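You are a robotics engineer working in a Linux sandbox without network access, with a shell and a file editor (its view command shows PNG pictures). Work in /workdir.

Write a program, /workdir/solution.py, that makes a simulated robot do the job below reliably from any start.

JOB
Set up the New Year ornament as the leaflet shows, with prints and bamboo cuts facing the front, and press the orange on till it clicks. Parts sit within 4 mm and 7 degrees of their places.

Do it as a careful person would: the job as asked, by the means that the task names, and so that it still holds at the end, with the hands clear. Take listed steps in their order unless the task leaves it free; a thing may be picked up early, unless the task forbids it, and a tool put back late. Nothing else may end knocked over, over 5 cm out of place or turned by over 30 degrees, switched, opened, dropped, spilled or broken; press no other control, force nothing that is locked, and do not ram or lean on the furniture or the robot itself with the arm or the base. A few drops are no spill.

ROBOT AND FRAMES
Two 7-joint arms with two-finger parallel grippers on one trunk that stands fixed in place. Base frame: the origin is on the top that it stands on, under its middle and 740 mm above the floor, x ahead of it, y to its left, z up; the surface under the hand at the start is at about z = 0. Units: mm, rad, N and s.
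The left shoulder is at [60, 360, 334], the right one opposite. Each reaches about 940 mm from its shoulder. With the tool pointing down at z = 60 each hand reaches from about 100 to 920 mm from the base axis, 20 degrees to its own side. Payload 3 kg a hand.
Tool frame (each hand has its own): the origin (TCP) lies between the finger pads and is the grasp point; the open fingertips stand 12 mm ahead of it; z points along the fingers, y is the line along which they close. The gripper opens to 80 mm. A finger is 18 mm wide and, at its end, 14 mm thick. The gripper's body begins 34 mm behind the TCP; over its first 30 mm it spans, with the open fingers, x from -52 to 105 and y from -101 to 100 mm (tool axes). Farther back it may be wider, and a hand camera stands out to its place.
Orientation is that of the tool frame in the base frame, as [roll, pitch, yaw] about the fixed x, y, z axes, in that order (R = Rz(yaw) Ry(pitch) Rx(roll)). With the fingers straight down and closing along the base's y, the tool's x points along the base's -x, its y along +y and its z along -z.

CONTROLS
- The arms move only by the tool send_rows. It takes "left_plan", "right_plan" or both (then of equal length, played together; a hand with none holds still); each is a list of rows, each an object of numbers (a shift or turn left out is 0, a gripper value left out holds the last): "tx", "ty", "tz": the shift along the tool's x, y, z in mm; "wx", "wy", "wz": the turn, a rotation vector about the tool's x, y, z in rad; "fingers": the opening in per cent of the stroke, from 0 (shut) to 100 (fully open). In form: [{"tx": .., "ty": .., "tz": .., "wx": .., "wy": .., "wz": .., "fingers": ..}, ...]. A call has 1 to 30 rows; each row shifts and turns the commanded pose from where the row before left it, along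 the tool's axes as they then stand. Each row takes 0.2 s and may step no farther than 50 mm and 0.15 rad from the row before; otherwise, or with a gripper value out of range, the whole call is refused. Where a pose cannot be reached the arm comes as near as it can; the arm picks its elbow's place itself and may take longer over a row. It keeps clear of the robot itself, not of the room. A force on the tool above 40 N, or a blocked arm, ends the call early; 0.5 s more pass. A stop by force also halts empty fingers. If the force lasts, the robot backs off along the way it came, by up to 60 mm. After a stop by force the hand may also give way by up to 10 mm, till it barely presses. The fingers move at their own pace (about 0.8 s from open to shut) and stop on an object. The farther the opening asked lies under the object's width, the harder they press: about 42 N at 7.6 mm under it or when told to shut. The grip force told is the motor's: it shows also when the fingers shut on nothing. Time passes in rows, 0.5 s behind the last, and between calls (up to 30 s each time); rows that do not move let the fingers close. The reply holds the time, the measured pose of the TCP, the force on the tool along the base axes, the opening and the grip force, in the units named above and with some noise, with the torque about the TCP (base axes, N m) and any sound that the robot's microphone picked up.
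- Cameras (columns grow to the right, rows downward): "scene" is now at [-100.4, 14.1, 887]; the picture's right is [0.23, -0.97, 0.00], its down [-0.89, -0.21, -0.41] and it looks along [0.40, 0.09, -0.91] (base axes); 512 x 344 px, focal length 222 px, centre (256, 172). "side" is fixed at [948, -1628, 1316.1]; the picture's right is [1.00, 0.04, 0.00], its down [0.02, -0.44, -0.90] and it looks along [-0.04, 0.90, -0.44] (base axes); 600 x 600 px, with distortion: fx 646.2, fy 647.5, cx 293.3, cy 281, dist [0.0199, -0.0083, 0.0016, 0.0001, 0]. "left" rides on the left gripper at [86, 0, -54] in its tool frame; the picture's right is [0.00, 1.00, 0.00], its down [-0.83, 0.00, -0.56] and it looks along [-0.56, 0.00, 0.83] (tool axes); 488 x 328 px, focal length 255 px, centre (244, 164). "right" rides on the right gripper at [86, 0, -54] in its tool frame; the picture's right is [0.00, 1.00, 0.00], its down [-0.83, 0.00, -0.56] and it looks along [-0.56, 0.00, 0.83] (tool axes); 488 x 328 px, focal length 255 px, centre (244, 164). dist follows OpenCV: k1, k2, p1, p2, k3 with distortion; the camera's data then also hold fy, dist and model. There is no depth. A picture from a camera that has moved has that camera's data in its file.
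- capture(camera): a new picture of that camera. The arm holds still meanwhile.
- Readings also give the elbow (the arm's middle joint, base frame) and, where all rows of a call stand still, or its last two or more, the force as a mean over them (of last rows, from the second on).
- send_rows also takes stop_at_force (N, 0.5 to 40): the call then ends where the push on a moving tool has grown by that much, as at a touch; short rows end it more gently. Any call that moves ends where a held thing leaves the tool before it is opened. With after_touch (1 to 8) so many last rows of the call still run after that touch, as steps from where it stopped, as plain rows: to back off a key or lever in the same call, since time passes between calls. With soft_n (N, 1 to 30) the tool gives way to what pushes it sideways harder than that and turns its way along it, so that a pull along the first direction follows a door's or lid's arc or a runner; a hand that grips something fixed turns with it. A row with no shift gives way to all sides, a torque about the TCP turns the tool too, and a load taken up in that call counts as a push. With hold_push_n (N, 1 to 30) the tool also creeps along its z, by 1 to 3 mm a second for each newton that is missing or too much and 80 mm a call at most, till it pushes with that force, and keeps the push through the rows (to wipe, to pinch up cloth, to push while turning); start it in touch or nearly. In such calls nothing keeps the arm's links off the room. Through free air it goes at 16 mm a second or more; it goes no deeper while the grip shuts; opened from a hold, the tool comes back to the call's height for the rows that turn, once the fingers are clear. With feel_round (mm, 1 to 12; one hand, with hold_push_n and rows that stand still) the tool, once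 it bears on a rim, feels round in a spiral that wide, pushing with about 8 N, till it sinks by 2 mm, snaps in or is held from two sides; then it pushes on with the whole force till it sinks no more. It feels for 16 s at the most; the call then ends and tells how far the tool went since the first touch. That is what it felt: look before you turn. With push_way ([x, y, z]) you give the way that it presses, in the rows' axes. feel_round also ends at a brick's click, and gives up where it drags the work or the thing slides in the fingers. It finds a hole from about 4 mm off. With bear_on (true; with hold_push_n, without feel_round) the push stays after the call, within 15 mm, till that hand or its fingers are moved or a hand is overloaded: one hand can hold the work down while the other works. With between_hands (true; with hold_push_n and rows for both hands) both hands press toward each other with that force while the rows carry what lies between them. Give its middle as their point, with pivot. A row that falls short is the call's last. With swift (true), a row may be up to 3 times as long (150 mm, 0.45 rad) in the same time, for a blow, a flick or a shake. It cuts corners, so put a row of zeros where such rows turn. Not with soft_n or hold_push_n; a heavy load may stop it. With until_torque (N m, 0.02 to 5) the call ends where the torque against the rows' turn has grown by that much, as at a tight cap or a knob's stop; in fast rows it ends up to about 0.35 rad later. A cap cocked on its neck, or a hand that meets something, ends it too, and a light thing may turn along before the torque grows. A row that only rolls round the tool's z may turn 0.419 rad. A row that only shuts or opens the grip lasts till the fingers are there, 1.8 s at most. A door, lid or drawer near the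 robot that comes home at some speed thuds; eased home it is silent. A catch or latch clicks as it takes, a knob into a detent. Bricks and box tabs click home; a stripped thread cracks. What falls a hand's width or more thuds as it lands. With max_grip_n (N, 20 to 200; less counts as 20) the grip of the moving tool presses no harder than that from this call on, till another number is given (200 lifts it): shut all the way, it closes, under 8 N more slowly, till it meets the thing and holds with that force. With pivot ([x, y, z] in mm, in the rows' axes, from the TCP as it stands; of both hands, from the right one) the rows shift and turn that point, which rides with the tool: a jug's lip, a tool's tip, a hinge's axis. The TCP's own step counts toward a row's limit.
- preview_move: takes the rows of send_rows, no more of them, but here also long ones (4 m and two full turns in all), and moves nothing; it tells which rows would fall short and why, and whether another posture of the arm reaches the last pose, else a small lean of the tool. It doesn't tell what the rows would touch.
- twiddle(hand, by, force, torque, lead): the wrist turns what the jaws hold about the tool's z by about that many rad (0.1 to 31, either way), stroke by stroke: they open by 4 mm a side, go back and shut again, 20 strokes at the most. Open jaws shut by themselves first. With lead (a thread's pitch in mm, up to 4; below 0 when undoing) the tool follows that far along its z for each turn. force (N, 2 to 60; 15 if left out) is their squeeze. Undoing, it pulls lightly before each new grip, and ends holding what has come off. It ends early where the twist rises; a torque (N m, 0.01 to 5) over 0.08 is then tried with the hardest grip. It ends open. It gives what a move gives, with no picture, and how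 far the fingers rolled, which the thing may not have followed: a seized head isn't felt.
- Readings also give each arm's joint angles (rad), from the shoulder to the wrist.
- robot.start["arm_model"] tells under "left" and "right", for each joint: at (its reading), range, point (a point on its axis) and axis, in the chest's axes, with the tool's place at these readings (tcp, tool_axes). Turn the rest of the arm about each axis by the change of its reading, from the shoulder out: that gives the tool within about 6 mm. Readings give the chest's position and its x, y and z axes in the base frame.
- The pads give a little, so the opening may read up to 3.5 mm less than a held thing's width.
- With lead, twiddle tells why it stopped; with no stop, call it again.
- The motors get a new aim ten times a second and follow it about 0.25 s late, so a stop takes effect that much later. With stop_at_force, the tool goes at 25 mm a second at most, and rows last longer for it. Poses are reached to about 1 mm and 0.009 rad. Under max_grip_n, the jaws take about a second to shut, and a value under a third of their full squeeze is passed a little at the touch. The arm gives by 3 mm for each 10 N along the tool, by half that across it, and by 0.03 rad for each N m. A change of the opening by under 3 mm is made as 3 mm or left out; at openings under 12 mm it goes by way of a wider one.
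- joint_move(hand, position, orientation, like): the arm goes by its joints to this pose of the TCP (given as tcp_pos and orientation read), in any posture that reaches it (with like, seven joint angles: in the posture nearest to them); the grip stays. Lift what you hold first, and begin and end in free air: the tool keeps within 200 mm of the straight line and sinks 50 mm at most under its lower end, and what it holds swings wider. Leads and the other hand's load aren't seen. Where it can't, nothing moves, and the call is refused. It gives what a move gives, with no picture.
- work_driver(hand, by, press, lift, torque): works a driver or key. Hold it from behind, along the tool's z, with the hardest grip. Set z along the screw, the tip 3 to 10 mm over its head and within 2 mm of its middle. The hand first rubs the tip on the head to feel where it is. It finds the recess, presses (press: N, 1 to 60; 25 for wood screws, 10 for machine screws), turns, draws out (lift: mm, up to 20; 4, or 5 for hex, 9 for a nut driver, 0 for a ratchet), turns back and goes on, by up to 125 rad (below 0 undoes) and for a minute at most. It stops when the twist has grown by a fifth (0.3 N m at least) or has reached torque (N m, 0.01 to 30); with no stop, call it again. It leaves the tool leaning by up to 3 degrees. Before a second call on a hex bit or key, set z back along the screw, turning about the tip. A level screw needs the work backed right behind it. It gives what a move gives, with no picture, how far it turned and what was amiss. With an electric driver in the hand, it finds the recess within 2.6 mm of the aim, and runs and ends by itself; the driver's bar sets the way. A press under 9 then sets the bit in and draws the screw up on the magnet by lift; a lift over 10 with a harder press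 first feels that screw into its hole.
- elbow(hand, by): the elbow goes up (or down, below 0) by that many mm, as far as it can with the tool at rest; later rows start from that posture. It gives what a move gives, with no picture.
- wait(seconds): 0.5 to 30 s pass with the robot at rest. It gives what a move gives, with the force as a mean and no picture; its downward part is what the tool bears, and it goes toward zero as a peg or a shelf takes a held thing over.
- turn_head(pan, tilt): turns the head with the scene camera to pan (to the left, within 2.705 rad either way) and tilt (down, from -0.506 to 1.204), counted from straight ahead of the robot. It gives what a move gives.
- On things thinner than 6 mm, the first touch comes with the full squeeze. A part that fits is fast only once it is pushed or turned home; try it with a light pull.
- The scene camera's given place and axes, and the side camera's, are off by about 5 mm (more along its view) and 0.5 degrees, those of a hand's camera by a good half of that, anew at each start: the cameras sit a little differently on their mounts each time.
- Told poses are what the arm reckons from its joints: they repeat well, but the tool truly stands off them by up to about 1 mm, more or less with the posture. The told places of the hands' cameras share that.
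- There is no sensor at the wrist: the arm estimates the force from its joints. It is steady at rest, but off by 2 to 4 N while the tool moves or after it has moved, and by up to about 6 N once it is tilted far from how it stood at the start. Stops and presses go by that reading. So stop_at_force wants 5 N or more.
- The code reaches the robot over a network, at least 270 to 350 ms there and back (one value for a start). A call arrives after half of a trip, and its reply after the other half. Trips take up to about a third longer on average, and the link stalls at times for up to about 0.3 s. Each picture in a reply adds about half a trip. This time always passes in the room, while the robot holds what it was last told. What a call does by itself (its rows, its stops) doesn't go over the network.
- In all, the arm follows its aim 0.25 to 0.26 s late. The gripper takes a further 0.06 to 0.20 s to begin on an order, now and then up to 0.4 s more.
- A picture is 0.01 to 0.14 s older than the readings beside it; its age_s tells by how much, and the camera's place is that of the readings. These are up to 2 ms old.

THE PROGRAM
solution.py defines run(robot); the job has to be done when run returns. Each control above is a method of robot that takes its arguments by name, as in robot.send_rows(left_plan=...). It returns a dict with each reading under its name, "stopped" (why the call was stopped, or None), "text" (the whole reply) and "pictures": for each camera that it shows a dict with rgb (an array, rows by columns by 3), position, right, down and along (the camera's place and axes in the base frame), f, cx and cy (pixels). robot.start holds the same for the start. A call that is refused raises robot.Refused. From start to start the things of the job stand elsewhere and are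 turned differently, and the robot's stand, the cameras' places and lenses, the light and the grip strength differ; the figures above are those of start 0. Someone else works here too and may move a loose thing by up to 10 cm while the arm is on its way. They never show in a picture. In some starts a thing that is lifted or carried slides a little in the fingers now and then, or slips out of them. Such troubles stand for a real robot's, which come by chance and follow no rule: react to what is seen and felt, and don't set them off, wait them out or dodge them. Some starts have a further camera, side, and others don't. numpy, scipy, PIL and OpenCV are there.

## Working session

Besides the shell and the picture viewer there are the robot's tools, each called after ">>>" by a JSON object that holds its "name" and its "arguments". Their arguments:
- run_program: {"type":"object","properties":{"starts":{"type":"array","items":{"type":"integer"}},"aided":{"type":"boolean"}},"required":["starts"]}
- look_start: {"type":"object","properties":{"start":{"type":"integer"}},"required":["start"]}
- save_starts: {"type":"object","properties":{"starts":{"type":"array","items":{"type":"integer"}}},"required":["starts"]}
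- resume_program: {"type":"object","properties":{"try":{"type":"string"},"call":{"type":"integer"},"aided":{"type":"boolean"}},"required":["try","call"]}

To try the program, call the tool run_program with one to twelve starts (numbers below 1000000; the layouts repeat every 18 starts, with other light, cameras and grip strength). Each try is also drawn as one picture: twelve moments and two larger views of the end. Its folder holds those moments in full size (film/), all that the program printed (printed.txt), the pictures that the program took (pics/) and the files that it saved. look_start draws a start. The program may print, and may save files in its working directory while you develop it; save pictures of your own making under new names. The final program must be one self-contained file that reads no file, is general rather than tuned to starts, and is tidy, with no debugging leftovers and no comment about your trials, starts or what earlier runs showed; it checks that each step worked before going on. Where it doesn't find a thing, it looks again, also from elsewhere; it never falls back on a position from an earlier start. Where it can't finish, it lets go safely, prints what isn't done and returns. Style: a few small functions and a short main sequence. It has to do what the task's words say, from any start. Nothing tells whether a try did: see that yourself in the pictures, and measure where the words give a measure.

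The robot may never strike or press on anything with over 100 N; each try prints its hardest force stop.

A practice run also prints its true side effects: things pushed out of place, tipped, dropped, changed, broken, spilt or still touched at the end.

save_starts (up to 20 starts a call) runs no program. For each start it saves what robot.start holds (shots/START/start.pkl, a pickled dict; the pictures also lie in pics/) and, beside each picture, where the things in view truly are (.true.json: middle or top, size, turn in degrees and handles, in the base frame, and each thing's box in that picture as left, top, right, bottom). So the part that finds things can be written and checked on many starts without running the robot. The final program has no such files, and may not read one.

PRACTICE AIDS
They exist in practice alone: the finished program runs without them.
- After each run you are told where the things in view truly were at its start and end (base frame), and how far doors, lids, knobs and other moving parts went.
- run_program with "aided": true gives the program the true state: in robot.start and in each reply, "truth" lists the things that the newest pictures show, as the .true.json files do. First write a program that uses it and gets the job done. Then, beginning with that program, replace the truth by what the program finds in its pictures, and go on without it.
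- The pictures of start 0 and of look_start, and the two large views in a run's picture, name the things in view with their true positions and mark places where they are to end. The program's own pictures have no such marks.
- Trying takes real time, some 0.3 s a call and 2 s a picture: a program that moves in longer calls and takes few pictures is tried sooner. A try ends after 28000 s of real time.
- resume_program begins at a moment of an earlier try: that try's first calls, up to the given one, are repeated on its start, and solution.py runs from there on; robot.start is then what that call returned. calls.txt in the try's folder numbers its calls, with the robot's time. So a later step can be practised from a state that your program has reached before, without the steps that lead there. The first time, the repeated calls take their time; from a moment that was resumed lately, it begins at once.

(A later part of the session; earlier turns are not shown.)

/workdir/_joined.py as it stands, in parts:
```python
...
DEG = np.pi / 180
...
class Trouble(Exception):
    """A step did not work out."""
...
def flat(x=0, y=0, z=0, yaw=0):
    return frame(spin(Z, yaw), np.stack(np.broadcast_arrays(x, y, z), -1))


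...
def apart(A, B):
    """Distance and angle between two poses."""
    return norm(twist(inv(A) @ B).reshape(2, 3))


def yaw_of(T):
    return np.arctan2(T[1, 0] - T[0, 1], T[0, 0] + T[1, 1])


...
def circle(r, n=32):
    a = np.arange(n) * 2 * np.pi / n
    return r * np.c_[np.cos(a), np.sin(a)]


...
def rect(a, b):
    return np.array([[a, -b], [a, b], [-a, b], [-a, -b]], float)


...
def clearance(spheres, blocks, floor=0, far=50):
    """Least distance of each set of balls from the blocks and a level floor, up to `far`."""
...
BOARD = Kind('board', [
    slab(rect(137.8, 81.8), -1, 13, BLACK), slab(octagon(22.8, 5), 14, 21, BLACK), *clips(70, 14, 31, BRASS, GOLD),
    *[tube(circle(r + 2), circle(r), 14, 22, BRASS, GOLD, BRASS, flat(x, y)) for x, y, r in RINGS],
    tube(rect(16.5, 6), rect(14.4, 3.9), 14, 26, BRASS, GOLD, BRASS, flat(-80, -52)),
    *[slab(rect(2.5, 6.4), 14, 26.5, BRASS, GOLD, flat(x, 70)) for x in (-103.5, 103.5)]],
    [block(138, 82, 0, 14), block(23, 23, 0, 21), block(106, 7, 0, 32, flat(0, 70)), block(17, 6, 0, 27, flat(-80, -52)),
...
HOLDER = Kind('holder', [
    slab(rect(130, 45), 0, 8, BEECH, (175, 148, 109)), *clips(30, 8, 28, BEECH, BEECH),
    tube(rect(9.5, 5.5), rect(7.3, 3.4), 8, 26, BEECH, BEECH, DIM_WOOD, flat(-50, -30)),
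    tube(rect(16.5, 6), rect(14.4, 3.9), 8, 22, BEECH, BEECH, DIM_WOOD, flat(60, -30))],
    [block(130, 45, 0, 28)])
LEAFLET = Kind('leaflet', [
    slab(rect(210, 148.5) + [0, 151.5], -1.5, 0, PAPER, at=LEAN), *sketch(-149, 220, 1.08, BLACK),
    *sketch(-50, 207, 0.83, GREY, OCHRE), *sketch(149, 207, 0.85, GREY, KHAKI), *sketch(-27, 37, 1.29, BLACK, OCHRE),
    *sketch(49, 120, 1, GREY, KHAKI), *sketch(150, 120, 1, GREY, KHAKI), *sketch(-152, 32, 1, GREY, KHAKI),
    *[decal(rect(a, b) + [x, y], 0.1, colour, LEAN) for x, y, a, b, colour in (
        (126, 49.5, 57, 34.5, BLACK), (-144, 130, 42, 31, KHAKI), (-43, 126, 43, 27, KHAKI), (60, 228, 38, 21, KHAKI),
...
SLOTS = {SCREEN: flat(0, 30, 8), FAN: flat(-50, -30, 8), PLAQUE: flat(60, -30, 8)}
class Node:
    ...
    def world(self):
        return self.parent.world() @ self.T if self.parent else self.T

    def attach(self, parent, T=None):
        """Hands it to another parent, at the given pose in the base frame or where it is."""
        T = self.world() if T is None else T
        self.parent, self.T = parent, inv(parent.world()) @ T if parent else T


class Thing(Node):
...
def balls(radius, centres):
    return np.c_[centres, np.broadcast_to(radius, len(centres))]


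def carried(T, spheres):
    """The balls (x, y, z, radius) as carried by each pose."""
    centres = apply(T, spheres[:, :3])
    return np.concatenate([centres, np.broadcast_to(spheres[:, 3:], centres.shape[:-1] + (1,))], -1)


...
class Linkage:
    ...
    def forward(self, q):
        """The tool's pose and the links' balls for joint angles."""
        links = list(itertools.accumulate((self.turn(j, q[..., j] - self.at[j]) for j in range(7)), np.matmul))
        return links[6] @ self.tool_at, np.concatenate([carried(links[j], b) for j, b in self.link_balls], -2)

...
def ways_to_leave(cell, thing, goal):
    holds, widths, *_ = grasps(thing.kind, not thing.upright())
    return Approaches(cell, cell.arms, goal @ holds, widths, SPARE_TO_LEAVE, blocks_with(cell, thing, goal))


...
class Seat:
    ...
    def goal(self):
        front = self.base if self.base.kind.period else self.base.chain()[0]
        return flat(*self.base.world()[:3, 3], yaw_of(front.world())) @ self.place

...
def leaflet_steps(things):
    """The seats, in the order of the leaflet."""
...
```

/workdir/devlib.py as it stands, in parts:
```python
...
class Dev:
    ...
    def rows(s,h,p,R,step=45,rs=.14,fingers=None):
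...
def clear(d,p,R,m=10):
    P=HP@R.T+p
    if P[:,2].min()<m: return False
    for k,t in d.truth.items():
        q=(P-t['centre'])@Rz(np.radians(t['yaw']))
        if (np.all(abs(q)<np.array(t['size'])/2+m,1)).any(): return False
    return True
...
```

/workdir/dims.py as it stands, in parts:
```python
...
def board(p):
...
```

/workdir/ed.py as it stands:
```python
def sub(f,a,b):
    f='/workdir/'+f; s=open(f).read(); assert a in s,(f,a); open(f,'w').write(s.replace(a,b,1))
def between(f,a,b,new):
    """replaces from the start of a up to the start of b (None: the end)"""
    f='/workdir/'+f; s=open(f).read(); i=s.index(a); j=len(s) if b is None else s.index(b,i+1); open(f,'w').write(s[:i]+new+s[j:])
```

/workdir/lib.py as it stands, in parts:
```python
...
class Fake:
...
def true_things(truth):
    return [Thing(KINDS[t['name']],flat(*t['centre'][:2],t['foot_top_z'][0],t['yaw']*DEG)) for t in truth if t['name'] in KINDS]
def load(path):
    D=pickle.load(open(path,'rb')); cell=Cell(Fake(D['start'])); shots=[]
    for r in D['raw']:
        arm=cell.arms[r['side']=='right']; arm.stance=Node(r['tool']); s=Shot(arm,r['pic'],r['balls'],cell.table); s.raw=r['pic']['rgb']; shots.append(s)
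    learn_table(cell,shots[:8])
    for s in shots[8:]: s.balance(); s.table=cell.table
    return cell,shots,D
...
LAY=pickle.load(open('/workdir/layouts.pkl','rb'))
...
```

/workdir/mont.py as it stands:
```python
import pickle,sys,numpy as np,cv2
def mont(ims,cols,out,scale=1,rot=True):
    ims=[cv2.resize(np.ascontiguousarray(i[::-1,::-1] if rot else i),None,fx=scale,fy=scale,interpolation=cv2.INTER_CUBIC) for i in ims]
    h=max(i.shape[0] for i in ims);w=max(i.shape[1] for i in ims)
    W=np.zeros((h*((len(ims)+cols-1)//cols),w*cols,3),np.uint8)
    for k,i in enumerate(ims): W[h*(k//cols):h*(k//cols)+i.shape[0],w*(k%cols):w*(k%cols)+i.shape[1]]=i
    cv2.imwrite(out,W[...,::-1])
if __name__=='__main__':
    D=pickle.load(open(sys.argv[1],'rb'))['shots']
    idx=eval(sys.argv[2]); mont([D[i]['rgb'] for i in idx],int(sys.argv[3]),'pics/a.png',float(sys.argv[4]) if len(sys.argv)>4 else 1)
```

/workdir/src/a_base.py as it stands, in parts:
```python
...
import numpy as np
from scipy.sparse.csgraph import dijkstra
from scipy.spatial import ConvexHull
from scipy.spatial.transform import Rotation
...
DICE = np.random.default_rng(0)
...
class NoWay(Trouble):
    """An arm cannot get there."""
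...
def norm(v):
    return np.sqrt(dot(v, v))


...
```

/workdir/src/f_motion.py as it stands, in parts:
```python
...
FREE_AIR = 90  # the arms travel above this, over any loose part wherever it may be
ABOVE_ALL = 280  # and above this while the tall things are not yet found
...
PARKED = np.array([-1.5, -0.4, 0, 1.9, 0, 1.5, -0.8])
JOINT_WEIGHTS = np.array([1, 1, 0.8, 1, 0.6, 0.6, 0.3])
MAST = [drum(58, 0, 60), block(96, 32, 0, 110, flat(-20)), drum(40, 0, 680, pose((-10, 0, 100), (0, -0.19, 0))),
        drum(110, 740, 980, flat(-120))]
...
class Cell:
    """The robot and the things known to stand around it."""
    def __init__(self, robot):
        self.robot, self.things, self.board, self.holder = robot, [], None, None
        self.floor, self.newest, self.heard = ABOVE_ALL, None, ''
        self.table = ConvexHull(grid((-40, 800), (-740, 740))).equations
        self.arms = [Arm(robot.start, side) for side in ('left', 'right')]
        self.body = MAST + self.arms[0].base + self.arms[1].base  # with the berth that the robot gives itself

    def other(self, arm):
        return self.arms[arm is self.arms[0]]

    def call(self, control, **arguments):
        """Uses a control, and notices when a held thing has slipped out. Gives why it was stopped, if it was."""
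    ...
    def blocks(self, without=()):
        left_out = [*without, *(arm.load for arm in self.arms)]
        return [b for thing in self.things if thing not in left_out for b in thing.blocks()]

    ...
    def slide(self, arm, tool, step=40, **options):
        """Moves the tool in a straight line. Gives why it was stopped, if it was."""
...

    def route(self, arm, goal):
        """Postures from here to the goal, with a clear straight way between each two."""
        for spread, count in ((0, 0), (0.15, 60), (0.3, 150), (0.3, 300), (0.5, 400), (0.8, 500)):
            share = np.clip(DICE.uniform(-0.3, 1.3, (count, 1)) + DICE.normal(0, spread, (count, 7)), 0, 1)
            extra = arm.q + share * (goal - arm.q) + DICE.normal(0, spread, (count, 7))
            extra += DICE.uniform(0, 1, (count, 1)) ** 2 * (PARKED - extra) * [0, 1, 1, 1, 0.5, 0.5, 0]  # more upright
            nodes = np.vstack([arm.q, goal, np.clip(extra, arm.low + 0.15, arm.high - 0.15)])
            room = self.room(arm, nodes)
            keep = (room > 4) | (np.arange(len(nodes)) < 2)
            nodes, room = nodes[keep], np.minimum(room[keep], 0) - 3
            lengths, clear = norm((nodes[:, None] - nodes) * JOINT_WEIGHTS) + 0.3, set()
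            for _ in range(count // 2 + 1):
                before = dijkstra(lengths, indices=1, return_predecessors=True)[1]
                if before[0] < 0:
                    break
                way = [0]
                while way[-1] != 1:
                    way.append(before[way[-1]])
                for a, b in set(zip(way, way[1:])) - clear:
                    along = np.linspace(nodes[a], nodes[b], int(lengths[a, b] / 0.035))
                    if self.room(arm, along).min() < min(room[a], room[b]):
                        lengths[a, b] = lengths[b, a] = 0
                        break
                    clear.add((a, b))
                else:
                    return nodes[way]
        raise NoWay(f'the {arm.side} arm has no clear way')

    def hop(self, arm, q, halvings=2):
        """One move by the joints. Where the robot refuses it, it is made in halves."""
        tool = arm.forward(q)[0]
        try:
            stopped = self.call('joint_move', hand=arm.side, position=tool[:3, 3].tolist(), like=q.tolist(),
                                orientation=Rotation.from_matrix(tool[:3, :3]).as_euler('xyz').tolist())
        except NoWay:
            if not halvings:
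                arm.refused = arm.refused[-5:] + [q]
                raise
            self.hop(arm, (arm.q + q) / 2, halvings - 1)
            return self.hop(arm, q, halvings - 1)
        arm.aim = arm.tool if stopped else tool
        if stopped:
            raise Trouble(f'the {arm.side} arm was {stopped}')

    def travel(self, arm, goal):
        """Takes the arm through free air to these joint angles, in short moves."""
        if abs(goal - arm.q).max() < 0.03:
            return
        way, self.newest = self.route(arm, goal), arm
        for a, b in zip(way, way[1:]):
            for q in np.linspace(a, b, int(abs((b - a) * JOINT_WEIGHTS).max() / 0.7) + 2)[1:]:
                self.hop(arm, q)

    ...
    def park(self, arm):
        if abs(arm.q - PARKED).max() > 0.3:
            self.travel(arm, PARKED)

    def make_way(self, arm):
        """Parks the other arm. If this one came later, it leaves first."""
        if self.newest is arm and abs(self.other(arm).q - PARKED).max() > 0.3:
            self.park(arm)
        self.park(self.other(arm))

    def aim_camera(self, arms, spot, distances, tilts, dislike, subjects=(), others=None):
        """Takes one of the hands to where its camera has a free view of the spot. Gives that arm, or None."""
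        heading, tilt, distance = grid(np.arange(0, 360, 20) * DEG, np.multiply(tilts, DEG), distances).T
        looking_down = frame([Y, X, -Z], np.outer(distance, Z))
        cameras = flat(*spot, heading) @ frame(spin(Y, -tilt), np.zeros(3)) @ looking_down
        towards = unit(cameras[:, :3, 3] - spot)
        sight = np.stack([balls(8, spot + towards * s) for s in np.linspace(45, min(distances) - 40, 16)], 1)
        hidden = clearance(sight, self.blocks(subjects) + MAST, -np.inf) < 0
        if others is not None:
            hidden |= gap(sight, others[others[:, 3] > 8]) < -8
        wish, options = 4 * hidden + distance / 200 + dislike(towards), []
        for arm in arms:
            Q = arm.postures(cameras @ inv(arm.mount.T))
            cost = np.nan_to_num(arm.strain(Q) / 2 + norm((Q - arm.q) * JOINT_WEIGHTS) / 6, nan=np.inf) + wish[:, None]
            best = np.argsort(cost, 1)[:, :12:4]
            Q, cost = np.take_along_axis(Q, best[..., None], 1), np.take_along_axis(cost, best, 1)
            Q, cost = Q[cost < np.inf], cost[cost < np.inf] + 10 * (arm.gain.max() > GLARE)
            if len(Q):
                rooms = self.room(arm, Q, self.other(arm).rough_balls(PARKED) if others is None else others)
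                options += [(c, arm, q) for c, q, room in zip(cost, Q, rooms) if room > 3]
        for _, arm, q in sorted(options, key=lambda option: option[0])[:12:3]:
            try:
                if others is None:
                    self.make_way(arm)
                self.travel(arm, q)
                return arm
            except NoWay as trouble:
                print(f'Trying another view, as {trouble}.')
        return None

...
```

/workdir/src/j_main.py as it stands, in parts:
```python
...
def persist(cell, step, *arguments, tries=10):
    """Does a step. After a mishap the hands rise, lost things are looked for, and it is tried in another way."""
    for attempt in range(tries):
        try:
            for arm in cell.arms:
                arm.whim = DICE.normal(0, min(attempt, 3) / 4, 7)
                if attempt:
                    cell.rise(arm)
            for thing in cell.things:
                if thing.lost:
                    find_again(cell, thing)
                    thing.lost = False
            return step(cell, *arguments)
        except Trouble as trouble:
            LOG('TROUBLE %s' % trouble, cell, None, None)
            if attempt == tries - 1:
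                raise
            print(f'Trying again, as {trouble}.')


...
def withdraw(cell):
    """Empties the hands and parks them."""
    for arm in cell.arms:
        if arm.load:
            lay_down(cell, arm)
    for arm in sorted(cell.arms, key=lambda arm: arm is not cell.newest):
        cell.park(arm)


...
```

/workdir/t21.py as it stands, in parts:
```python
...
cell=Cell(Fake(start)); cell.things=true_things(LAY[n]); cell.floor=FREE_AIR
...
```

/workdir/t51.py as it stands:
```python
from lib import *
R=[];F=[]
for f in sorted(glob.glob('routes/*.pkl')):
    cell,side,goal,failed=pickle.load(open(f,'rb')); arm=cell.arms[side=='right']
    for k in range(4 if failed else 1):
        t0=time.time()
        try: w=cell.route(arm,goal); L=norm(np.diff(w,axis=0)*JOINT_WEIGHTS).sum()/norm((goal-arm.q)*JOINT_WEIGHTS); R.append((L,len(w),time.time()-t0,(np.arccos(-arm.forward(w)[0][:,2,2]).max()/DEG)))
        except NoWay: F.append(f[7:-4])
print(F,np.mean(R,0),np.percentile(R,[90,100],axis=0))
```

```bash
cd /workdir && export OMP_NUM_THREADS=1 OPENBLAS_NUM_THREADS=1 && python - <<'E'
from ed import *
between('src/f_motion.py',"    def route(","    def hop(",'''    def advance(self, arm, a, b):
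        """How far the straight way from posture a to b is clear. From a tight spot it only must not get tighter."""
        along = np.linspace(a, b, int(norm((b - a) * JOINT_WEIGHTS) / 0.035) + 2)
        room = self.room(arm, along)
        blocked = np.flatnonzero(room < min(room[0] - 0.5, -3))
        return along[max(blocked[0] - 4, 0)] if len(blocked) else b

    def route(self, arm, goal):
        """Postures from here to the goal, with a clear straight way between each two. Ways grow from both ends."""
        trees, target = ([[arm.q]], [[goal]]), goal
        for turn in range(600):
            for tree in trees[::(-1) ** turn]:
                way = tree[norm((np.array([way[-1] for way in tree]) - target) * JOINT_WEIGHTS).argmin()]
                end = self.advance(arm, way[-1], target)
                tree.append(way + [end])
                met, target = end is target, end
            if met:
                return self.shorten(arm, trees[0][-1] + trees[1][-1][-2::-1])
            target = arm.q + DICE.uniform() * (goal - arm.q) + DICE.normal(0, min(0.3 + turn / 100, 1), 7)
            target += DICE.uniform() * (PARKED - target) * [0, 1, 1, 1, 0.5, 0.5, 0]  # upright postures are free
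            target = np.clip(target, arm.low + 0.15, arm.high - 0.15)
        raise NoWay(f'the {arm.side} arm has no clear way')

    def shorten(self, arm, way):
        """Leaves out the postures that a way can do without."""
        for k in range(len(way) - 1, 1, -1):
            if self.advance(arm, way[0], way[k]) is way[k]:
                return way[:1] + self.shorten(arm, way[k:])
        return way[:1] + self.shorten(arm, way[1:]) if way else way

''')
sub('src/a_base.py',"from scipy.sparse.csgraph import dijkstra\n","")
sub('t51.py',"w=cell.route(arm,goal);","w=np.array(cell.route(arm,goal));")
sub('t51.py',"-arm.forward(w)[0][:,2,2]","-arm.forward(w)[0][:,2,2]*.999")
sub('t51.py',"sorted(glob.glob('routes/*.pkl')):","sorted(glob.glob('routes/*.pkl'))[int(sys.argv[1])::2]:")
E
timeout 500 python t51.py 0 & timeout 500 python t51.py 1; wait
```

```text
['15_355', '15_355', '15_355', '15_355'] [ 1.4   3.31  0.58 42.72] [[  1.88   4.     1.65  79.33]
 [  3.96   6.     6.14 136.13]]
['5_319', '6_291', '6_291', '6_291', '6_291', '6_339'] [ 1.39  3.31  0.48 42.86] [[  1.82   4.     1.08  76.73]
 [  3.16   6.     9.58 156.6 ]]
```

```bash
cd /workdir && export OMP_NUM_THREADS=1 OPENBLAS_NUM_THREADS=1 && python - <<'E'
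from ed import *
between('src/f_motion.py',"            target = arm.q + DICE.uniform()","            target = np.clip",'''            spread = min(0.15 + turn / 40, 1)
            target = arm.q + DICE.uniform(0.2, 0.8) * (goal - arm.q) + DICE.normal(0, 0.8 * spread, 7)
            target += DICE.uniform(0, spread) * (PARKED - target) * [0, 1, 1, 1, 0.5, 0.5, 0]  # more upright
''')
between('src/f_motion.py',"    def make_way","    def aim_camera",'''    def make_way(self, arm):
        """Parks the other arm. Where this one is in its way, it leaves first."""
        try:
            self.park(self.other(arm))
        except NoWay:
            self.park(arm)
            self.park(self.other(arm))

''')
sub('src/f_motion.py',"way, self.newest = self.route(arm, goal), arm","way = self.route(arm, goal)")
sub('src/f_motion.py',"self.floor, self.newest, self.heard = ABOVE_ALL, None, ''","self.floor, self.heard = ABOVE_ALL, ''")
sub('src/j_main.py',"""    for arm in sorted(cell.arms, key=lambda arm: arm is not cell.newest):
        cell.park(arm)
""","""    for arm in cell.arms:
        cell.make_way(arm)
""")
between('src/f_motion.py',"    def hop(","    def travel(",'''    def hop(self, arm, q, halvings=2):
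        """One move by the joints. Where the robot refuses it, it is made in halves, and at last by rows."""
        tool = arm.forward(q)[0]
        try:
            stopped = self.call('joint_move', hand=arm.side, position=tool[:3, 3].tolist(), like=q.tolist(),
                                orientation=Rotation.from_matrix(tool[:3, :3]).as_euler('xyz').tolist())
        except NoWay:
            if halvings:
                self.hop(arm, (arm.q + q) / 2, halvings - 1)
                return self.hop(arm, q, halvings - 1)
            stopped = self.slide(arm, tool)
            if not stopped and abs((arm.q - q) * JOINT_WEIGHTS).max() > 0.25:
                arm.refused = arm.refused[-5:] + [q]
                raise
        arm.aim = arm.tool if stopped or (apart(tool, arm.tool) > (2.5, 0.03)).any() else tool
        if stopped:
            raise Trouble(f'the {arm.side} arm was {stopped}')

''')
E
timeout 500 python t51.py 0 & timeout 500 python t51.py 1; wait; cat t21.py
```

```text
['6_291', '6_291', '6_291', '6_291', '6_339'] [ 1.32  3.32  0.79 46.12] [[  1.77   4.     1.64  98.98]
 [  2.92   6.    15.91 150.13]]
['15_355', '15_355', '15_355', '15_355', '6_328'] [ 1.28  3.37  0.96 40.33] [[  1.67   4.     2.56  76.05]
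 [  2.79   7.    17.5  155.49]]
from lib import *
LAY=pickle.load(open('layouts.pkl','rb'))
n=int(sys.argv[1])
start=pickle.load(open(f'shots/{n}/start.pkl','rb'))
cell=Cell(Fake(start)); cell.things=true_things(LAY[n]); cell.floor=FREE_AIR
for a in cell.arms: a.q=PARKED
b=[t for t in cell.things if t.kind is BOARD][0]; T0=b.T
seats=leaflet_steps(cell.things); home=[(s.thing.T) for s in seats]
for yaw in (-27,-15,0,15,27):
    line='  %3d '%yaw
    for az in [-60,-30,0,30]:
        d=46*np.array([np.cos(az*DEG),np.sin(az*DEG)])
        b.T=flat(*d)@T0@flat(yaw=yaw*DEG)
        for s,T in zip(seats,home): s.thing.parent,s.thing.T=None,T
        worst=[]
        for k,s in enumerate(seats):
            if k>=7: worst.append(int(np.isfinite(ways_to_leave(cell,s.thing,s.goal()).cost).sum()))
            s.thing.attach(s.base,s.goal())
        line+=' %s:%s'%(az,worst)
    print(line,flush=True)
print([(t.name,t.T[:2,3].round().tolist()) for t in true_things(LAY[n])])
```

```bash
cd /workdir && export OMP_NUM_THREADS=1 OPENBLAS_NUM_THREADS=1 && cat > t52.py <<'E'
from lib import *
def setup(n):
    cell=Cell(Fake(pickle.load(open(f'shots/{n}/start.pkl','rb')))); cell.things=true_things(LAY[n%18]); cell.floor=FREE_AIR
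    for a in cell.arms: a.q=PARKED
    cell.board,cell.holder=[[t for t in cell.things if t.kind is k][0] for k in(BOARD,HOLDER)]
    return cell
if __name__=='__main__':
  for n in map(int,sys.argv[1:]):
    cell=setup(n); b=cell.board; seats=leaflet_steps(cell.things); cell.things=[t for t in cell.things if t.kind in (BOARD,LEAFLET,HOLDER)]; out=[]
    for s in seats:
        cell.things.append(s.thing); w=ways_to_leave(cell,s.thing,s.goal()); c=w.cost
        out.append('%d'%np.isfinite(c).sum()+('%s'%s.goal()[:2,3].round().astype(int) if np.isfinite(c).sum()<3 else '')); s.thing.attach(s.base,s.goal())
    print(n,b.T[:2,3].round(),round(yaw_of(b.T)/DEG),'base',cell.arms[0].points[0,:2].round(),' '.join(out),flush=True)
E
python t52.py 0 1 2 3 4 5 6 7 8 & python t52.py 9 10 11 12 13 14 15 16 17 > o2.txt; wait; cat o2.txt
```

```text
0 [237. 103.] 134 base [ 60. 360.] 75 36 241 102 19 177 211 64 0[155 162] 94 0[155 162] 28 22
1 [345. 164.] -99 base [ 60. 360.] 77 36 217 76 20 135 168 36 58 43 83 84 6
2 [421. -51.] -84 base [ 60. 360.] 78 36 234 94 20 156 199 54 56 75 70 88 18
3 [419.  36.] 2 base [ 60. 360.] 74 36 252 100 20 186 221 43 0[518  57] 60 6 52 22
4 [353.   9.] -87 base [ 60. 360.] 77 36 235 94 20 156 193 56 60 73 79 88 16
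5 [324.  -8.] -176 base [ 60. 360.] 78 36 248 102 20 186 224 22 27 44 45 86 22
6 [377. 174.] -86 base [ 60. 360.] 76 36 230 88 20 153 188 32 54 40 70 88 10
7 [166. 121.] -84 base [ 60. 360.] 46 35 102 44 17 44 64 0[173 222] 16 0[173 222] 28 0[125  36] 0[106 195]
8 [306.  51.] -175 base [ 60. 360.] 78 36 251 100 20 186 224 56 19 82 33 64 22
9 [372.  83.] -95 base [ 60. 360.] 78 36 230 88 20 160 194 55 55 64 77 88 19
10 [358.  68.] -19 base [ 60. 360.] 78 36 256 101 20 180 215 33 64 46 94 92 21
11 [240. 138.] -171 base [ 60. 360.] 62 36 173 70 20 83 105 64 0[144 105] 94 3 0[153 175] 17
12 [254. -71.] -6 base [ 60. 360.] 74 36 238 92 20 164 199 0[156 -43] 20 0[156 -43] 46 98 8
13 [349. 154.] -88 base [ 60. 360.] 77 36 227 85 20 147 184 31 58 33 80 87 8
14 [ 357. -121.] 8 base [ 60. 360.] 78 36 252 98 20 189 221 30 48 22 73 83 20
15 [320. 130.] -90 base [ 60. 360.] 75 36 229 91 20 144 188 28 60 27 85 85 10
16 [414. 126.] 173 base [ 60. 360.] 76 36 253 99 20 179 213 42 37 54 50 72 17
17 [353.  12.] -94 base [ 60. 360.] 77 36 235 94 20 161 196 60 56 76 73 90 18
```

```bash
cd /workdir && export OMP_NUM_THREADS=1 OPENBLAS_NUM_THREADS=1; cat > t53.py <<'E'
from t52 import *
import copy
def ease(cell,T):
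    trial=copy.copy(cell); trial.things=[Thing(t.kind,T if t is cell.board else t.world()) for t in cell.things]
    seats,least=leaflet_steps(trial.things),99
    for s in seats: s.thing.attach(s.base,s.goal())
    for s in reversed(seats[7:]):
        least=min(least,np.isfinite(ways_to_leave(trial,s.thing,s.goal()).cost).sum())
        if not least: break
        trial.things.remove(s.thing)
    return least
for n in map(int,sys.argv[1:]):
    cell=setup(n); T0=cell.board.T; t0=time.time(); print('layout',n,T0[:2,3].round(),round(yaw_of(T0)/DEG))
    rim=balls(4,np.c_[np.vstack([np.linspace(a,b,16) for a,b in zip(rect(138,82),np.roll(rect(138,82),1,0))]),np.full(64,8)])
    for r in ((44,) if n!=7 else (80,110,140)):
      for yaw in (-25,-12,0,12,25):
        line='  r%d %3d '%(r,yaw)
        for az in (range(0,360,30) if n!=7 else (-60,-30,0,30)):
            way=np.array([flat(*(k*r*circle(1,12)[az//30]))@T0@flat(yaw=k*yaw*DEG) for k in np.linspace(0,1,7)]); sp=carried(way[1:],rim)
            fixed=clearance(sp,[b for t in cell.things if t.kind in (HOLDER,LEAFLET) for b in t.blocks()]+MAST,-np.inf).min()
            loose=sum(clearance(sp,t.blocks(),-np.inf).min()<8 for t in cell.things if t.kind not in (HOLDER,LEAFLET,BOARD,*SLOTS))
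            line+=' %4s'%('-' if fixed<8 else '%d%s'%(ease(cell,way[-1]),'*'*loose))
        print(line,flush=True)
    print('%.0f s'%(time.time()-t0))
E
python t53.py 0 3 7 & python t53.py 11 12 > o2.txt; wait; cat o2.txt
```

```text
layout 0 [237. 103.] 134
  r44 -25    13    1    0   0*   0*   0*    0    0    5   15   21   18
  r44 -12     6    0   0*   0*   0*   0*    0    0    2    8   11   12
  r44   0     4    0   0*   0*   0*    0    0    0    0    2    5    7
  r44  12     0    0   0*    0    0    0    0    5    2    0    0    3
  r44  25     8    3    0    0    0    0    0    -    -    -    0    0
86 s
layout 3 [419.  36.] 2
  r44 -25     -    -    -   2*  21*    -    -    -    -    -    -    -
  r44 -12     -    -    -   0*  12*  22*    -    -    -    -    -    -
  r44   0     -    -    -   0*   6*   22   22    -    -    -    -    -
  r44  12     -    -    -    -   12   22   22  22*    -    -    -    -
  r44  25     -    -    -    -   22   22  22*  22*  20*    -    -    -
40 s
layout 7 [166. 121.] -84
  r80 -25    0*   6*    4   0*
  r80 -12    0* 10**   4*   0*
  r80   0   0**  3**    0   0*
  r80  12   4**  0**    0    0
  r80  25   2**  0**    0    0
  r110 -25    2* 11**   4*   0*
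  r110 -12  13** 17**    6   0*
  r110   0   6** 11**    6   0*
  r110  12   4**  3**   1*   0*
  r110  25   0**  5**    0    0
  r140 -25  17** 13**   8*   1*
  r140 -12  12** 20**    8   0*
  r140   0   9** 14**   12   0*
  r140  12   4**  9**   5*   0*
  r140  25   2** 12**   0*   0*
94 s
layout 11 [240. 138.] -171
  r44 -25    4*   0*   0*    0    0    0    0    0    0    4    2  11*
  r44 -12    4*   0*   0*    0    0    0    0    -    -    0    0   4*
  r44   0    7*   0*    0    0    0    0    -    -    0    0    0   5*
  r44  12   11*   3*   0*    0    0    0    0    -    0    0    0    8
  r44  25   10*   9*  5**  2**   1*   0*    0    0    0    0    2    9
75 s
layout 12 [254. -71.] -6
  r44 -25     -    -   0*   0*    -    -    -    0   0*   0*    -    -
  r44 -12     -    6   0*   0*    -    -    -    0    0   0*   5*    -
  r44   0     -    0    0    0    0    -    -    -    0    0    -    -
  r44  12     -    -   0*   0*    -    -    -    -    2   2*    4    -
  r44  25     -    -   0*   0*    -    -    -    -   2*   4*   4*    -
48 s
```

```bash
cd /workdir && wc -l src/*.py && cat build.py dev_log.py && cat src/a_base.py src/b_shape.py
```

```text
   99 src/a_base.py
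  124 src/b_shape.py
  173 src/c_parts.py
  232 src/d_vision.py
  102 src/e_arm.py
  265 src/f_motion.py
  249 src/g_find.py
  139 src/h_grasp.py
  182 src/i_job.py
  144 src/j_main.py
 1709 total
"""python build.py [dev.py ...]: joins src/*.py (and any dev files) into solution.py"""
import glob,sys
parts=[open(f).read().strip('\n') for f in sorted(glob.glob('/workdir/src/*.py'))+sys.argv[1:]]
text='\n\n\n'.join(parts)+'\n'
if len(sys.argv)==1: text=''.join(l for l in text.splitlines(True) if not l.lstrip().startswith('LOG('))
open('/workdir/solution.py','w').write(text)
import pickle,time,traceback
np.set_printoptions(precision=1,suppress=True,linewidth=200)
_NAMES={'lacquer board':'board','offering stand foot':'foot','offering tray':'tray','straw tub':'tub','bamboo bundle':'bamboo','sake barrel':'barrel','gold screen':'screen','red fan':'fan','greeting plaque':'plaque','toy orange':'orange','ornament holder':'holder'}
_S=dict(truth=[],n=0,t0=time.time(),log=open('log.txt','w'),shots=0)
def _p(*a): print(*a,file=_S['log'],flush=True)
def _truth_err(thing):
    T=thing.world(); c=apply(T,thing.shape.middle)
    u=[u for u in _S['truth'] if _NAMES.get(u['name'],u['name'])==thing.name]
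    if not u: return ''
    u=min(u,key=lambda u:norm(u['centre']-c)); p=thing.kind.period or 1e-3
    return 'err %s yaw %.0f tilt %.0f/%s'%(c-u['centre'],(yaw_of(T)/DEG-u['yaw']+p/2)%p-p/2,np.arccos(min(T[2,2],1))/DEG,u['tilt'])
def LOG(what,cell,t,shots,seat=None):
    if shots is None: return _p('       ',what,'c%d'%_S.get('calls',0) if 'TROUBLE' in what else '')
    _S['n']+=1; n=_S['n']; head='%3d c%d t%.0f'%(n,_S.get('calls',0),time.time()-_S['t0'])
    if t is None:
        for t in cell.things: _p(head,what,t.name,t.world()[:3,3],'%.0f'%(yaw_of(t.world())/DEG),_truth_err(t))
        return
    m=''
    if shots:
        m='merit %.2f '%seen(cell,shots,t)+' '.join('%s%.2f/%d'%(s.arm.side[0],*support([s],[t],cell.things)) for s in shots)
        state=dict(what=what,thing=cell.things.index(t),base=cell.things.index(seat.base) if seat else None,things=[(x.name,x.world()) for x in cell.things],truth=_S['truth'],
                   shots=[dict(side=s.arm.side,jpg=cv2.imencode('.png',s.raw)[1],f=s.f,centre=s.centre,stance=s.stance.T,tool=s.tool,mount=s.arm.mount.T,gain=s.arm.gain,balls=s.balls,table=s.table,width=s.width,load=s.arm.load is t) for s in shots])
        pickle.dump(state,open('s%03d.pkl'%n,'wb'))
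    arm=[a for a in cell.arms if a.load is t]
    _p(head,t.name,what,m,'miss',seat.miss() if seat else '',_truth_err(t) if shots else '','slip %s'%(twist(t.T@inv(_S.get('held',t.T)))*[1,1,1,57,57,57]) if arm and shots else '')
    if arm and 'held' not in _S: _S['held']=t.T
    if 'gripped' in what: _S.pop('held',0)
_run,_init,_call=run,Shot.__init__,Cell.call
def _keep(self,arm,picture,*a):
    _init(self,arm,picture,*a); self.raw=picture['rgb']; self.tool=arm.tool; self.width=arm.width
Shot.__init__=_keep
def _logged(self,control,**k):
    h=len(self.heard)
    try: r=_call(self,control,**k)
    except NoWay as e:
        if control=='joint_move':
            arm=self.arms[k['hand']=='right']
            _p('    REFUSED',arm.side,'from',np.round(arm.q,2).tolist(),'to',np.round(k['like'],2).tolist(),'other',np.round(self.other(arm).q,2).tolist(),'room',self.room(arm,np.array(k['like'])),'load',arm.load and arm.load.name,str(e)[-60:])
        raise
    finally: _S['calls']=_S.get('calls',0)+1
    if r: _p('    stopped:',control,r[:90])
    if self.heard[h:]: _p('    heard:',self.heard[h:])
    return r
Cell.call=_logged
def run(robot):
    cap=robot.capture
    def capture(**k):
        r=cap(**k); _S['calls']=_S.get('calls',0)+1
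        for t in r.get('truth') or []:
            same=[u for u in _S['truth'] if u['name']==t['name']]
            if len(same)>=(2 if t['name'] in('straw tub','bamboo bundle') else 1) or any(norm(np.subtract(u['centre'],t['centre']))<15 for u in same):
                seen_now=[x['centre'] for x in r['truth'] if x is not t]
                same=[u for u in same if u['centre'] not in seen_now] or same
                _S['truth'].remove(min(same,key=lambda u:norm(np.subtract(u['centre'],t['centre']))))
            _S['truth']=_S['truth']+[t]
        return r
    robot.capture=capture
    try: _run(robot)
    except Exception:
        _p(traceback.format_exc()); print(traceback.format_exc()[-400:])
"""Sets up the New Year ornament.

Every thing is known as a small mesh. The hands' cameras find the meshes by colour and fit them by their
edges. One hand carries a part while the other hand's camera watches it go into its place.
Lengths are in mm and angles in rad; a pose is a 4 x 4 matrix, and the front of a thing is its -y.
"""
import functools
import itertools

import cv2
import numpy as np
from scipy.spatial import ConvexHull
from scipy.spatial.transform import Rotation

DEG = np.pi / 180
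X, Y, Z = np.eye(3)
DICE = np.random.default_rng(0)


class Trouble(Exception):
    """A step did not work out."""


class NoWay(Trouble):
    """An arm cannot get there."""


class Lost(Trouble):
    """A thing has to be looked for again."""

    def __init__(self, thing):
        super().__init__(f'the {thing.name} is not where it was')
        thing.lost = True


# ---------------------------------------------------------------- poses

def frame(axes, origin):
    """Poses from rotation matrices and origins."""
    T = np.zeros(np.broadcast_shapes(np.shape(axes)[:-2], np.shape(origin)[:-1]) + (4, 4))
    T[..., :3, :3], T[..., :3, 3], T[..., 3, 3] = axes, origin, 1
    return T


def spin(axis, angle):
    """Rotation matrices about a unit axis."""
    K, angle = np.cross(np.eye(3), axis), np.asarray(angle)[..., None, None]
    return np.eye(3) + np.sin(angle) * K + (1 - np.cos(angle)) * (K @ K)


def pose(shift=(0, 0, 0), turn=(0, 0, 0)):
    return frame(Rotation.from_rotvec(turn).as_matrix(), shift)


def flat(x=0, y=0, z=0, yaw=0):
    return frame(spin(Z, yaw), np.stack(np.broadcast_arrays(x, y, z), -1))


def inv(T):
    axes = np.swapaxes(T[..., :3, :3], -1, -2)
    return frame(axes, -(axes @ T[..., :3, 3:])[..., 0])


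def apply(T, points):
    """The points (or one point) as carried by each pose."""
    if np.ndim(points) == 1:
        return T[..., :3, :3] @ points + T[..., :3, 3]
    return points @ np.swapaxes(T[..., :3, :3], -1, -2) + T[..., None, :3, 3]


def twist(T):
    """Shift and rotation vector of a pose."""
    return np.r_[T[:3, 3], Rotation.from_matrix(T[:3, :3]).as_rotvec()]


def apart(A, B):
    """Distance and angle between two poses."""
    return norm(twist(inv(A) @ B).reshape(2, 3))


def yaw_of(T):
    return np.arctan2(T[1, 0] - T[0, 1], T[0, 0] + T[1, 1])


def dot(a, b):
    return np.einsum('...k,...k->...', a, b)


def norm(v):
    return np.sqrt(dot(v, v))


def unit(v):
    return v / np.maximum(norm(v), 1e-9)[..., None]


def grid(*values):
    """All combinations of the values, a row each."""
    return np.array(list(itertools.product(*values)), float)
# ---------------------------------------------------------------- meshes and blocks

def circle(r, n=32):
    a = np.arange(n) * 2 * np.pi / n
    return r * np.c_[np.cos(a), np.sin(a)]


def arc(r, half_angle, n=13):
    """Points on a circle, left and right of its top."""
    a = np.linspace(half_angle, -half_angle, n)
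    return r * np.c_[np.sin(a), np.cos(a)]


def rect(a, b):
    return np.array([[a, -b], [a, b], [-a, b], [-a, -b]], float)


def octagon(half, cut):
    corner = np.array([[half, half - cut], [half - cut, half]])
    return np.vstack([corner @ spin(Z, k * np.pi / 2)[:2, :2].T for k in range(4)])


def loft(*rows, at=np.eye(4)):
    """A skin over rows of (outline, height, colour up to the next outline), running out, up and in."""
    points = np.array([np.c_[line, np.broadcast_to(z, len(line))] for line, z, _ in rows])
    return apply(at, points), np.array([colour for _, _, colour in rows[:-1]], float)


def lathe(*rows, at=np.eye(4), n=32):
    return loft(*[(circle(r, n), z, colour) for r, z, colour in rows], at=at)


def slab(line, low, high, side, top=None, at=np.eye(4)):
    top, hub = top or side, line * 0 + line.mean(0)
    return loft((hub, low, side), (line, low, side), (line, high, top), (hub, high, top), at=at)


def decal(line, z, colour, at):
    line = np.array(line, float)
    return loft((line, z, colour), (line * 0 + line.mean(0), z, colour), at=at)


def tube(outer, inner, low, high, side, top, inside, at=np.eye(4)):
    rows = (outer, low, side), (outer, high, top), (inner, high, inside), (inner, low, top), (outer, low, top)
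    return loft(*rows, at=at)


def cast(faces, rays):
    """The nearest triangle along each ray from the origin, and 1 / its depth (0 for a miss)."""
    if not len(faces):
        return np.zeros(len(rays), int), np.zeros(len(rays))
    solve = np.linalg.inv(faces).transpose(2, 0, 1).astype(np.float32)
    a, b, c = rays.astype(np.float32) @ solve.transpose(0, 2, 1)
    nearness = (a + b + c) * (np.minimum(np.minimum(a, b), c) >= 0)
    return nearness.argmax(1), nearness.max(1)


class Shape:
    """Coloured triangles, the edges that may show in a picture, and dots spread over the surface."""
    SIDES = unit(np.delete(grid(*[(-1, 0, 1)] * 3), 13, 0))

    def __init__(self, *skins):
        faces, colours, ends, sides, marked = [], [], [], [], []
        for points, colour in skins:
            ahead = np.roll(points, -1, 1)
            normal = unit(np.cross(ahead[1:] - points[:-1], points[1:] - ahead[:-1]))
            for corners in ((points[:-1], ahead[:-1], ahead[1:]), (points[:-1], ahead[1:], points[1:])):
                faces.append(np.stack(corners, 2).reshape(-1, 3, 3))
                colours.append(np.repeat(colour, points.shape[1], 0))
            change = np.r_[True, (colour[1:] != colour[:-1]).any(1), True]
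            padded = np.concatenate([normal[:1], normal, normal[-1:]])
            ends += [np.stack([points, ahead], 2), np.stack([points[:-1], points[1:]], 2)]
            sides += [np.stack([padded[:-1], padded[1:]], 2), np.stack([np.roll(normal, 1, 1), normal], 2)]
            marked += [np.repeat(change, points.shape[1]), np.zeros(normal[..., 0].size, bool)]
        faces, colours = np.concatenate(faces), np.concatenate(colours)
        span = np.cross(faces[:, 1] - faces[:, 0], faces[:, 2] - faces[:, 0]) / 2
        real = norm(span) > 1e-6
        self.faces, self.colours, self.normals = faces[real], colours[real], unit(span[real])
        self.ends, self.sides = (np.concatenate([a.reshape(-1, 2, 3) for a in part]) for part in (ends, sides))
        self.marked = np.concatenate(marked) | (dot(self.sides[:, 0], self.sides[:, 1]) < 0.75)
        self.corners = np.unique(self.faces.reshape(-1, 3).round(1), axis=0)
        self.middle = (self.corners.min(0) + self.corners.max(0)) / 2
        self.radius = norm(self.corners - self.middle).max()
        self.scatter(norm(span[real]))

    def scatter(self, areas, n=1500):
        """Spreads the dots evenly, and notes for each of SIDES which of them the shape does not hide from there."""
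        a, b, c = np.outer([0.8191725, 0.6710436, 0.5497005], np.arange(n) + 0.5) % 1
        which = np.searchsorted(np.cumsum(areas), a * areas.sum())
        self.dots = np.einsum('cn,nck->nk', [1 - b ** 0.5, b ** 0.5 * c, b ** 0.5 * (1 - c)], self.faces[which])
        self.dot_faces, self.area, self.shown = which, areas.sum(), np.zeros((len(self.SIDES), n), bool)
        for side, shown in zip(self.SIDES, self.shown):
            eye = self.middle + 6 * self.radius * side
            faces, rays = self.faces - eye, self.dots - eye
            nearness = cast(faces[dot(self.normals, faces[:, 0]) < -1e-3], rays)[1]
            shown[:] = (nearness < 1 + 0.05 / norm(rays)) | (abs(dot(self.normals[which], unit(rays)) - 0.1) < 0.2)

    def lit(self, T, faces):
        """The faces' colours under light from above."""
        return self.colours[faces] * (1 - np.outer(1 - self.normals[faces] @ T[2, :3], [0.31, 0.365, 0.44]))


def block(a, b, low, high, at=np.eye(4), corner=0, wall=1000):
    """Something to keep clear of: a box of half sizes a and b, perhaps with round corners or hollow."""
    return at @ flat(z=(low + high) / 2), np.array([a, b, (high - low) / 2]), corner, wall


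def drum(r, low, high, at=np.eye(4)):
    return block(r, r, low, high, at, corner=r)


def clearance(spheres, blocks, floor=0, far=50):
    """Least distance of each set of balls from the blocks and a level floor, up to `far`."""
    centres, radii = spheres.reshape(-1, 4)[:, :3], spheres.reshape(-1, 4)[:, 3]
    least = np.minimum(centres[:, 2] - radii - floor, far)
    low = np.flatnonzero(centres[:, 2] - radii < far + max([T[2, 3] + abs(T[2, :3]) @ h for T, h, _, _ in blocks] + [0]))
    for T, half, corner, wall in blocks:
        near = low[norm(centres[low] - T[:3, 3]) - radii[low] < norm(half) + far]
        x, y, z = (abs((centres[near] - T[:3, 3]) @ T[:3, :3]) - half + [corner, corner, 0]).T
        side = np.where((x > 0) & (y > 0), np.hypot(x, y), np.maximum(x, y)) - corner
        side = np.maximum(side, -side - wall)
        distance = np.where((side > 0) & (z > 0), np.hypot(side, z), np.maximum(side, z))
        least[near] = np.minimum(least[near], distance - radii[near])
    return least.reshape(spheres.shape[:-1]).min(-1)
```

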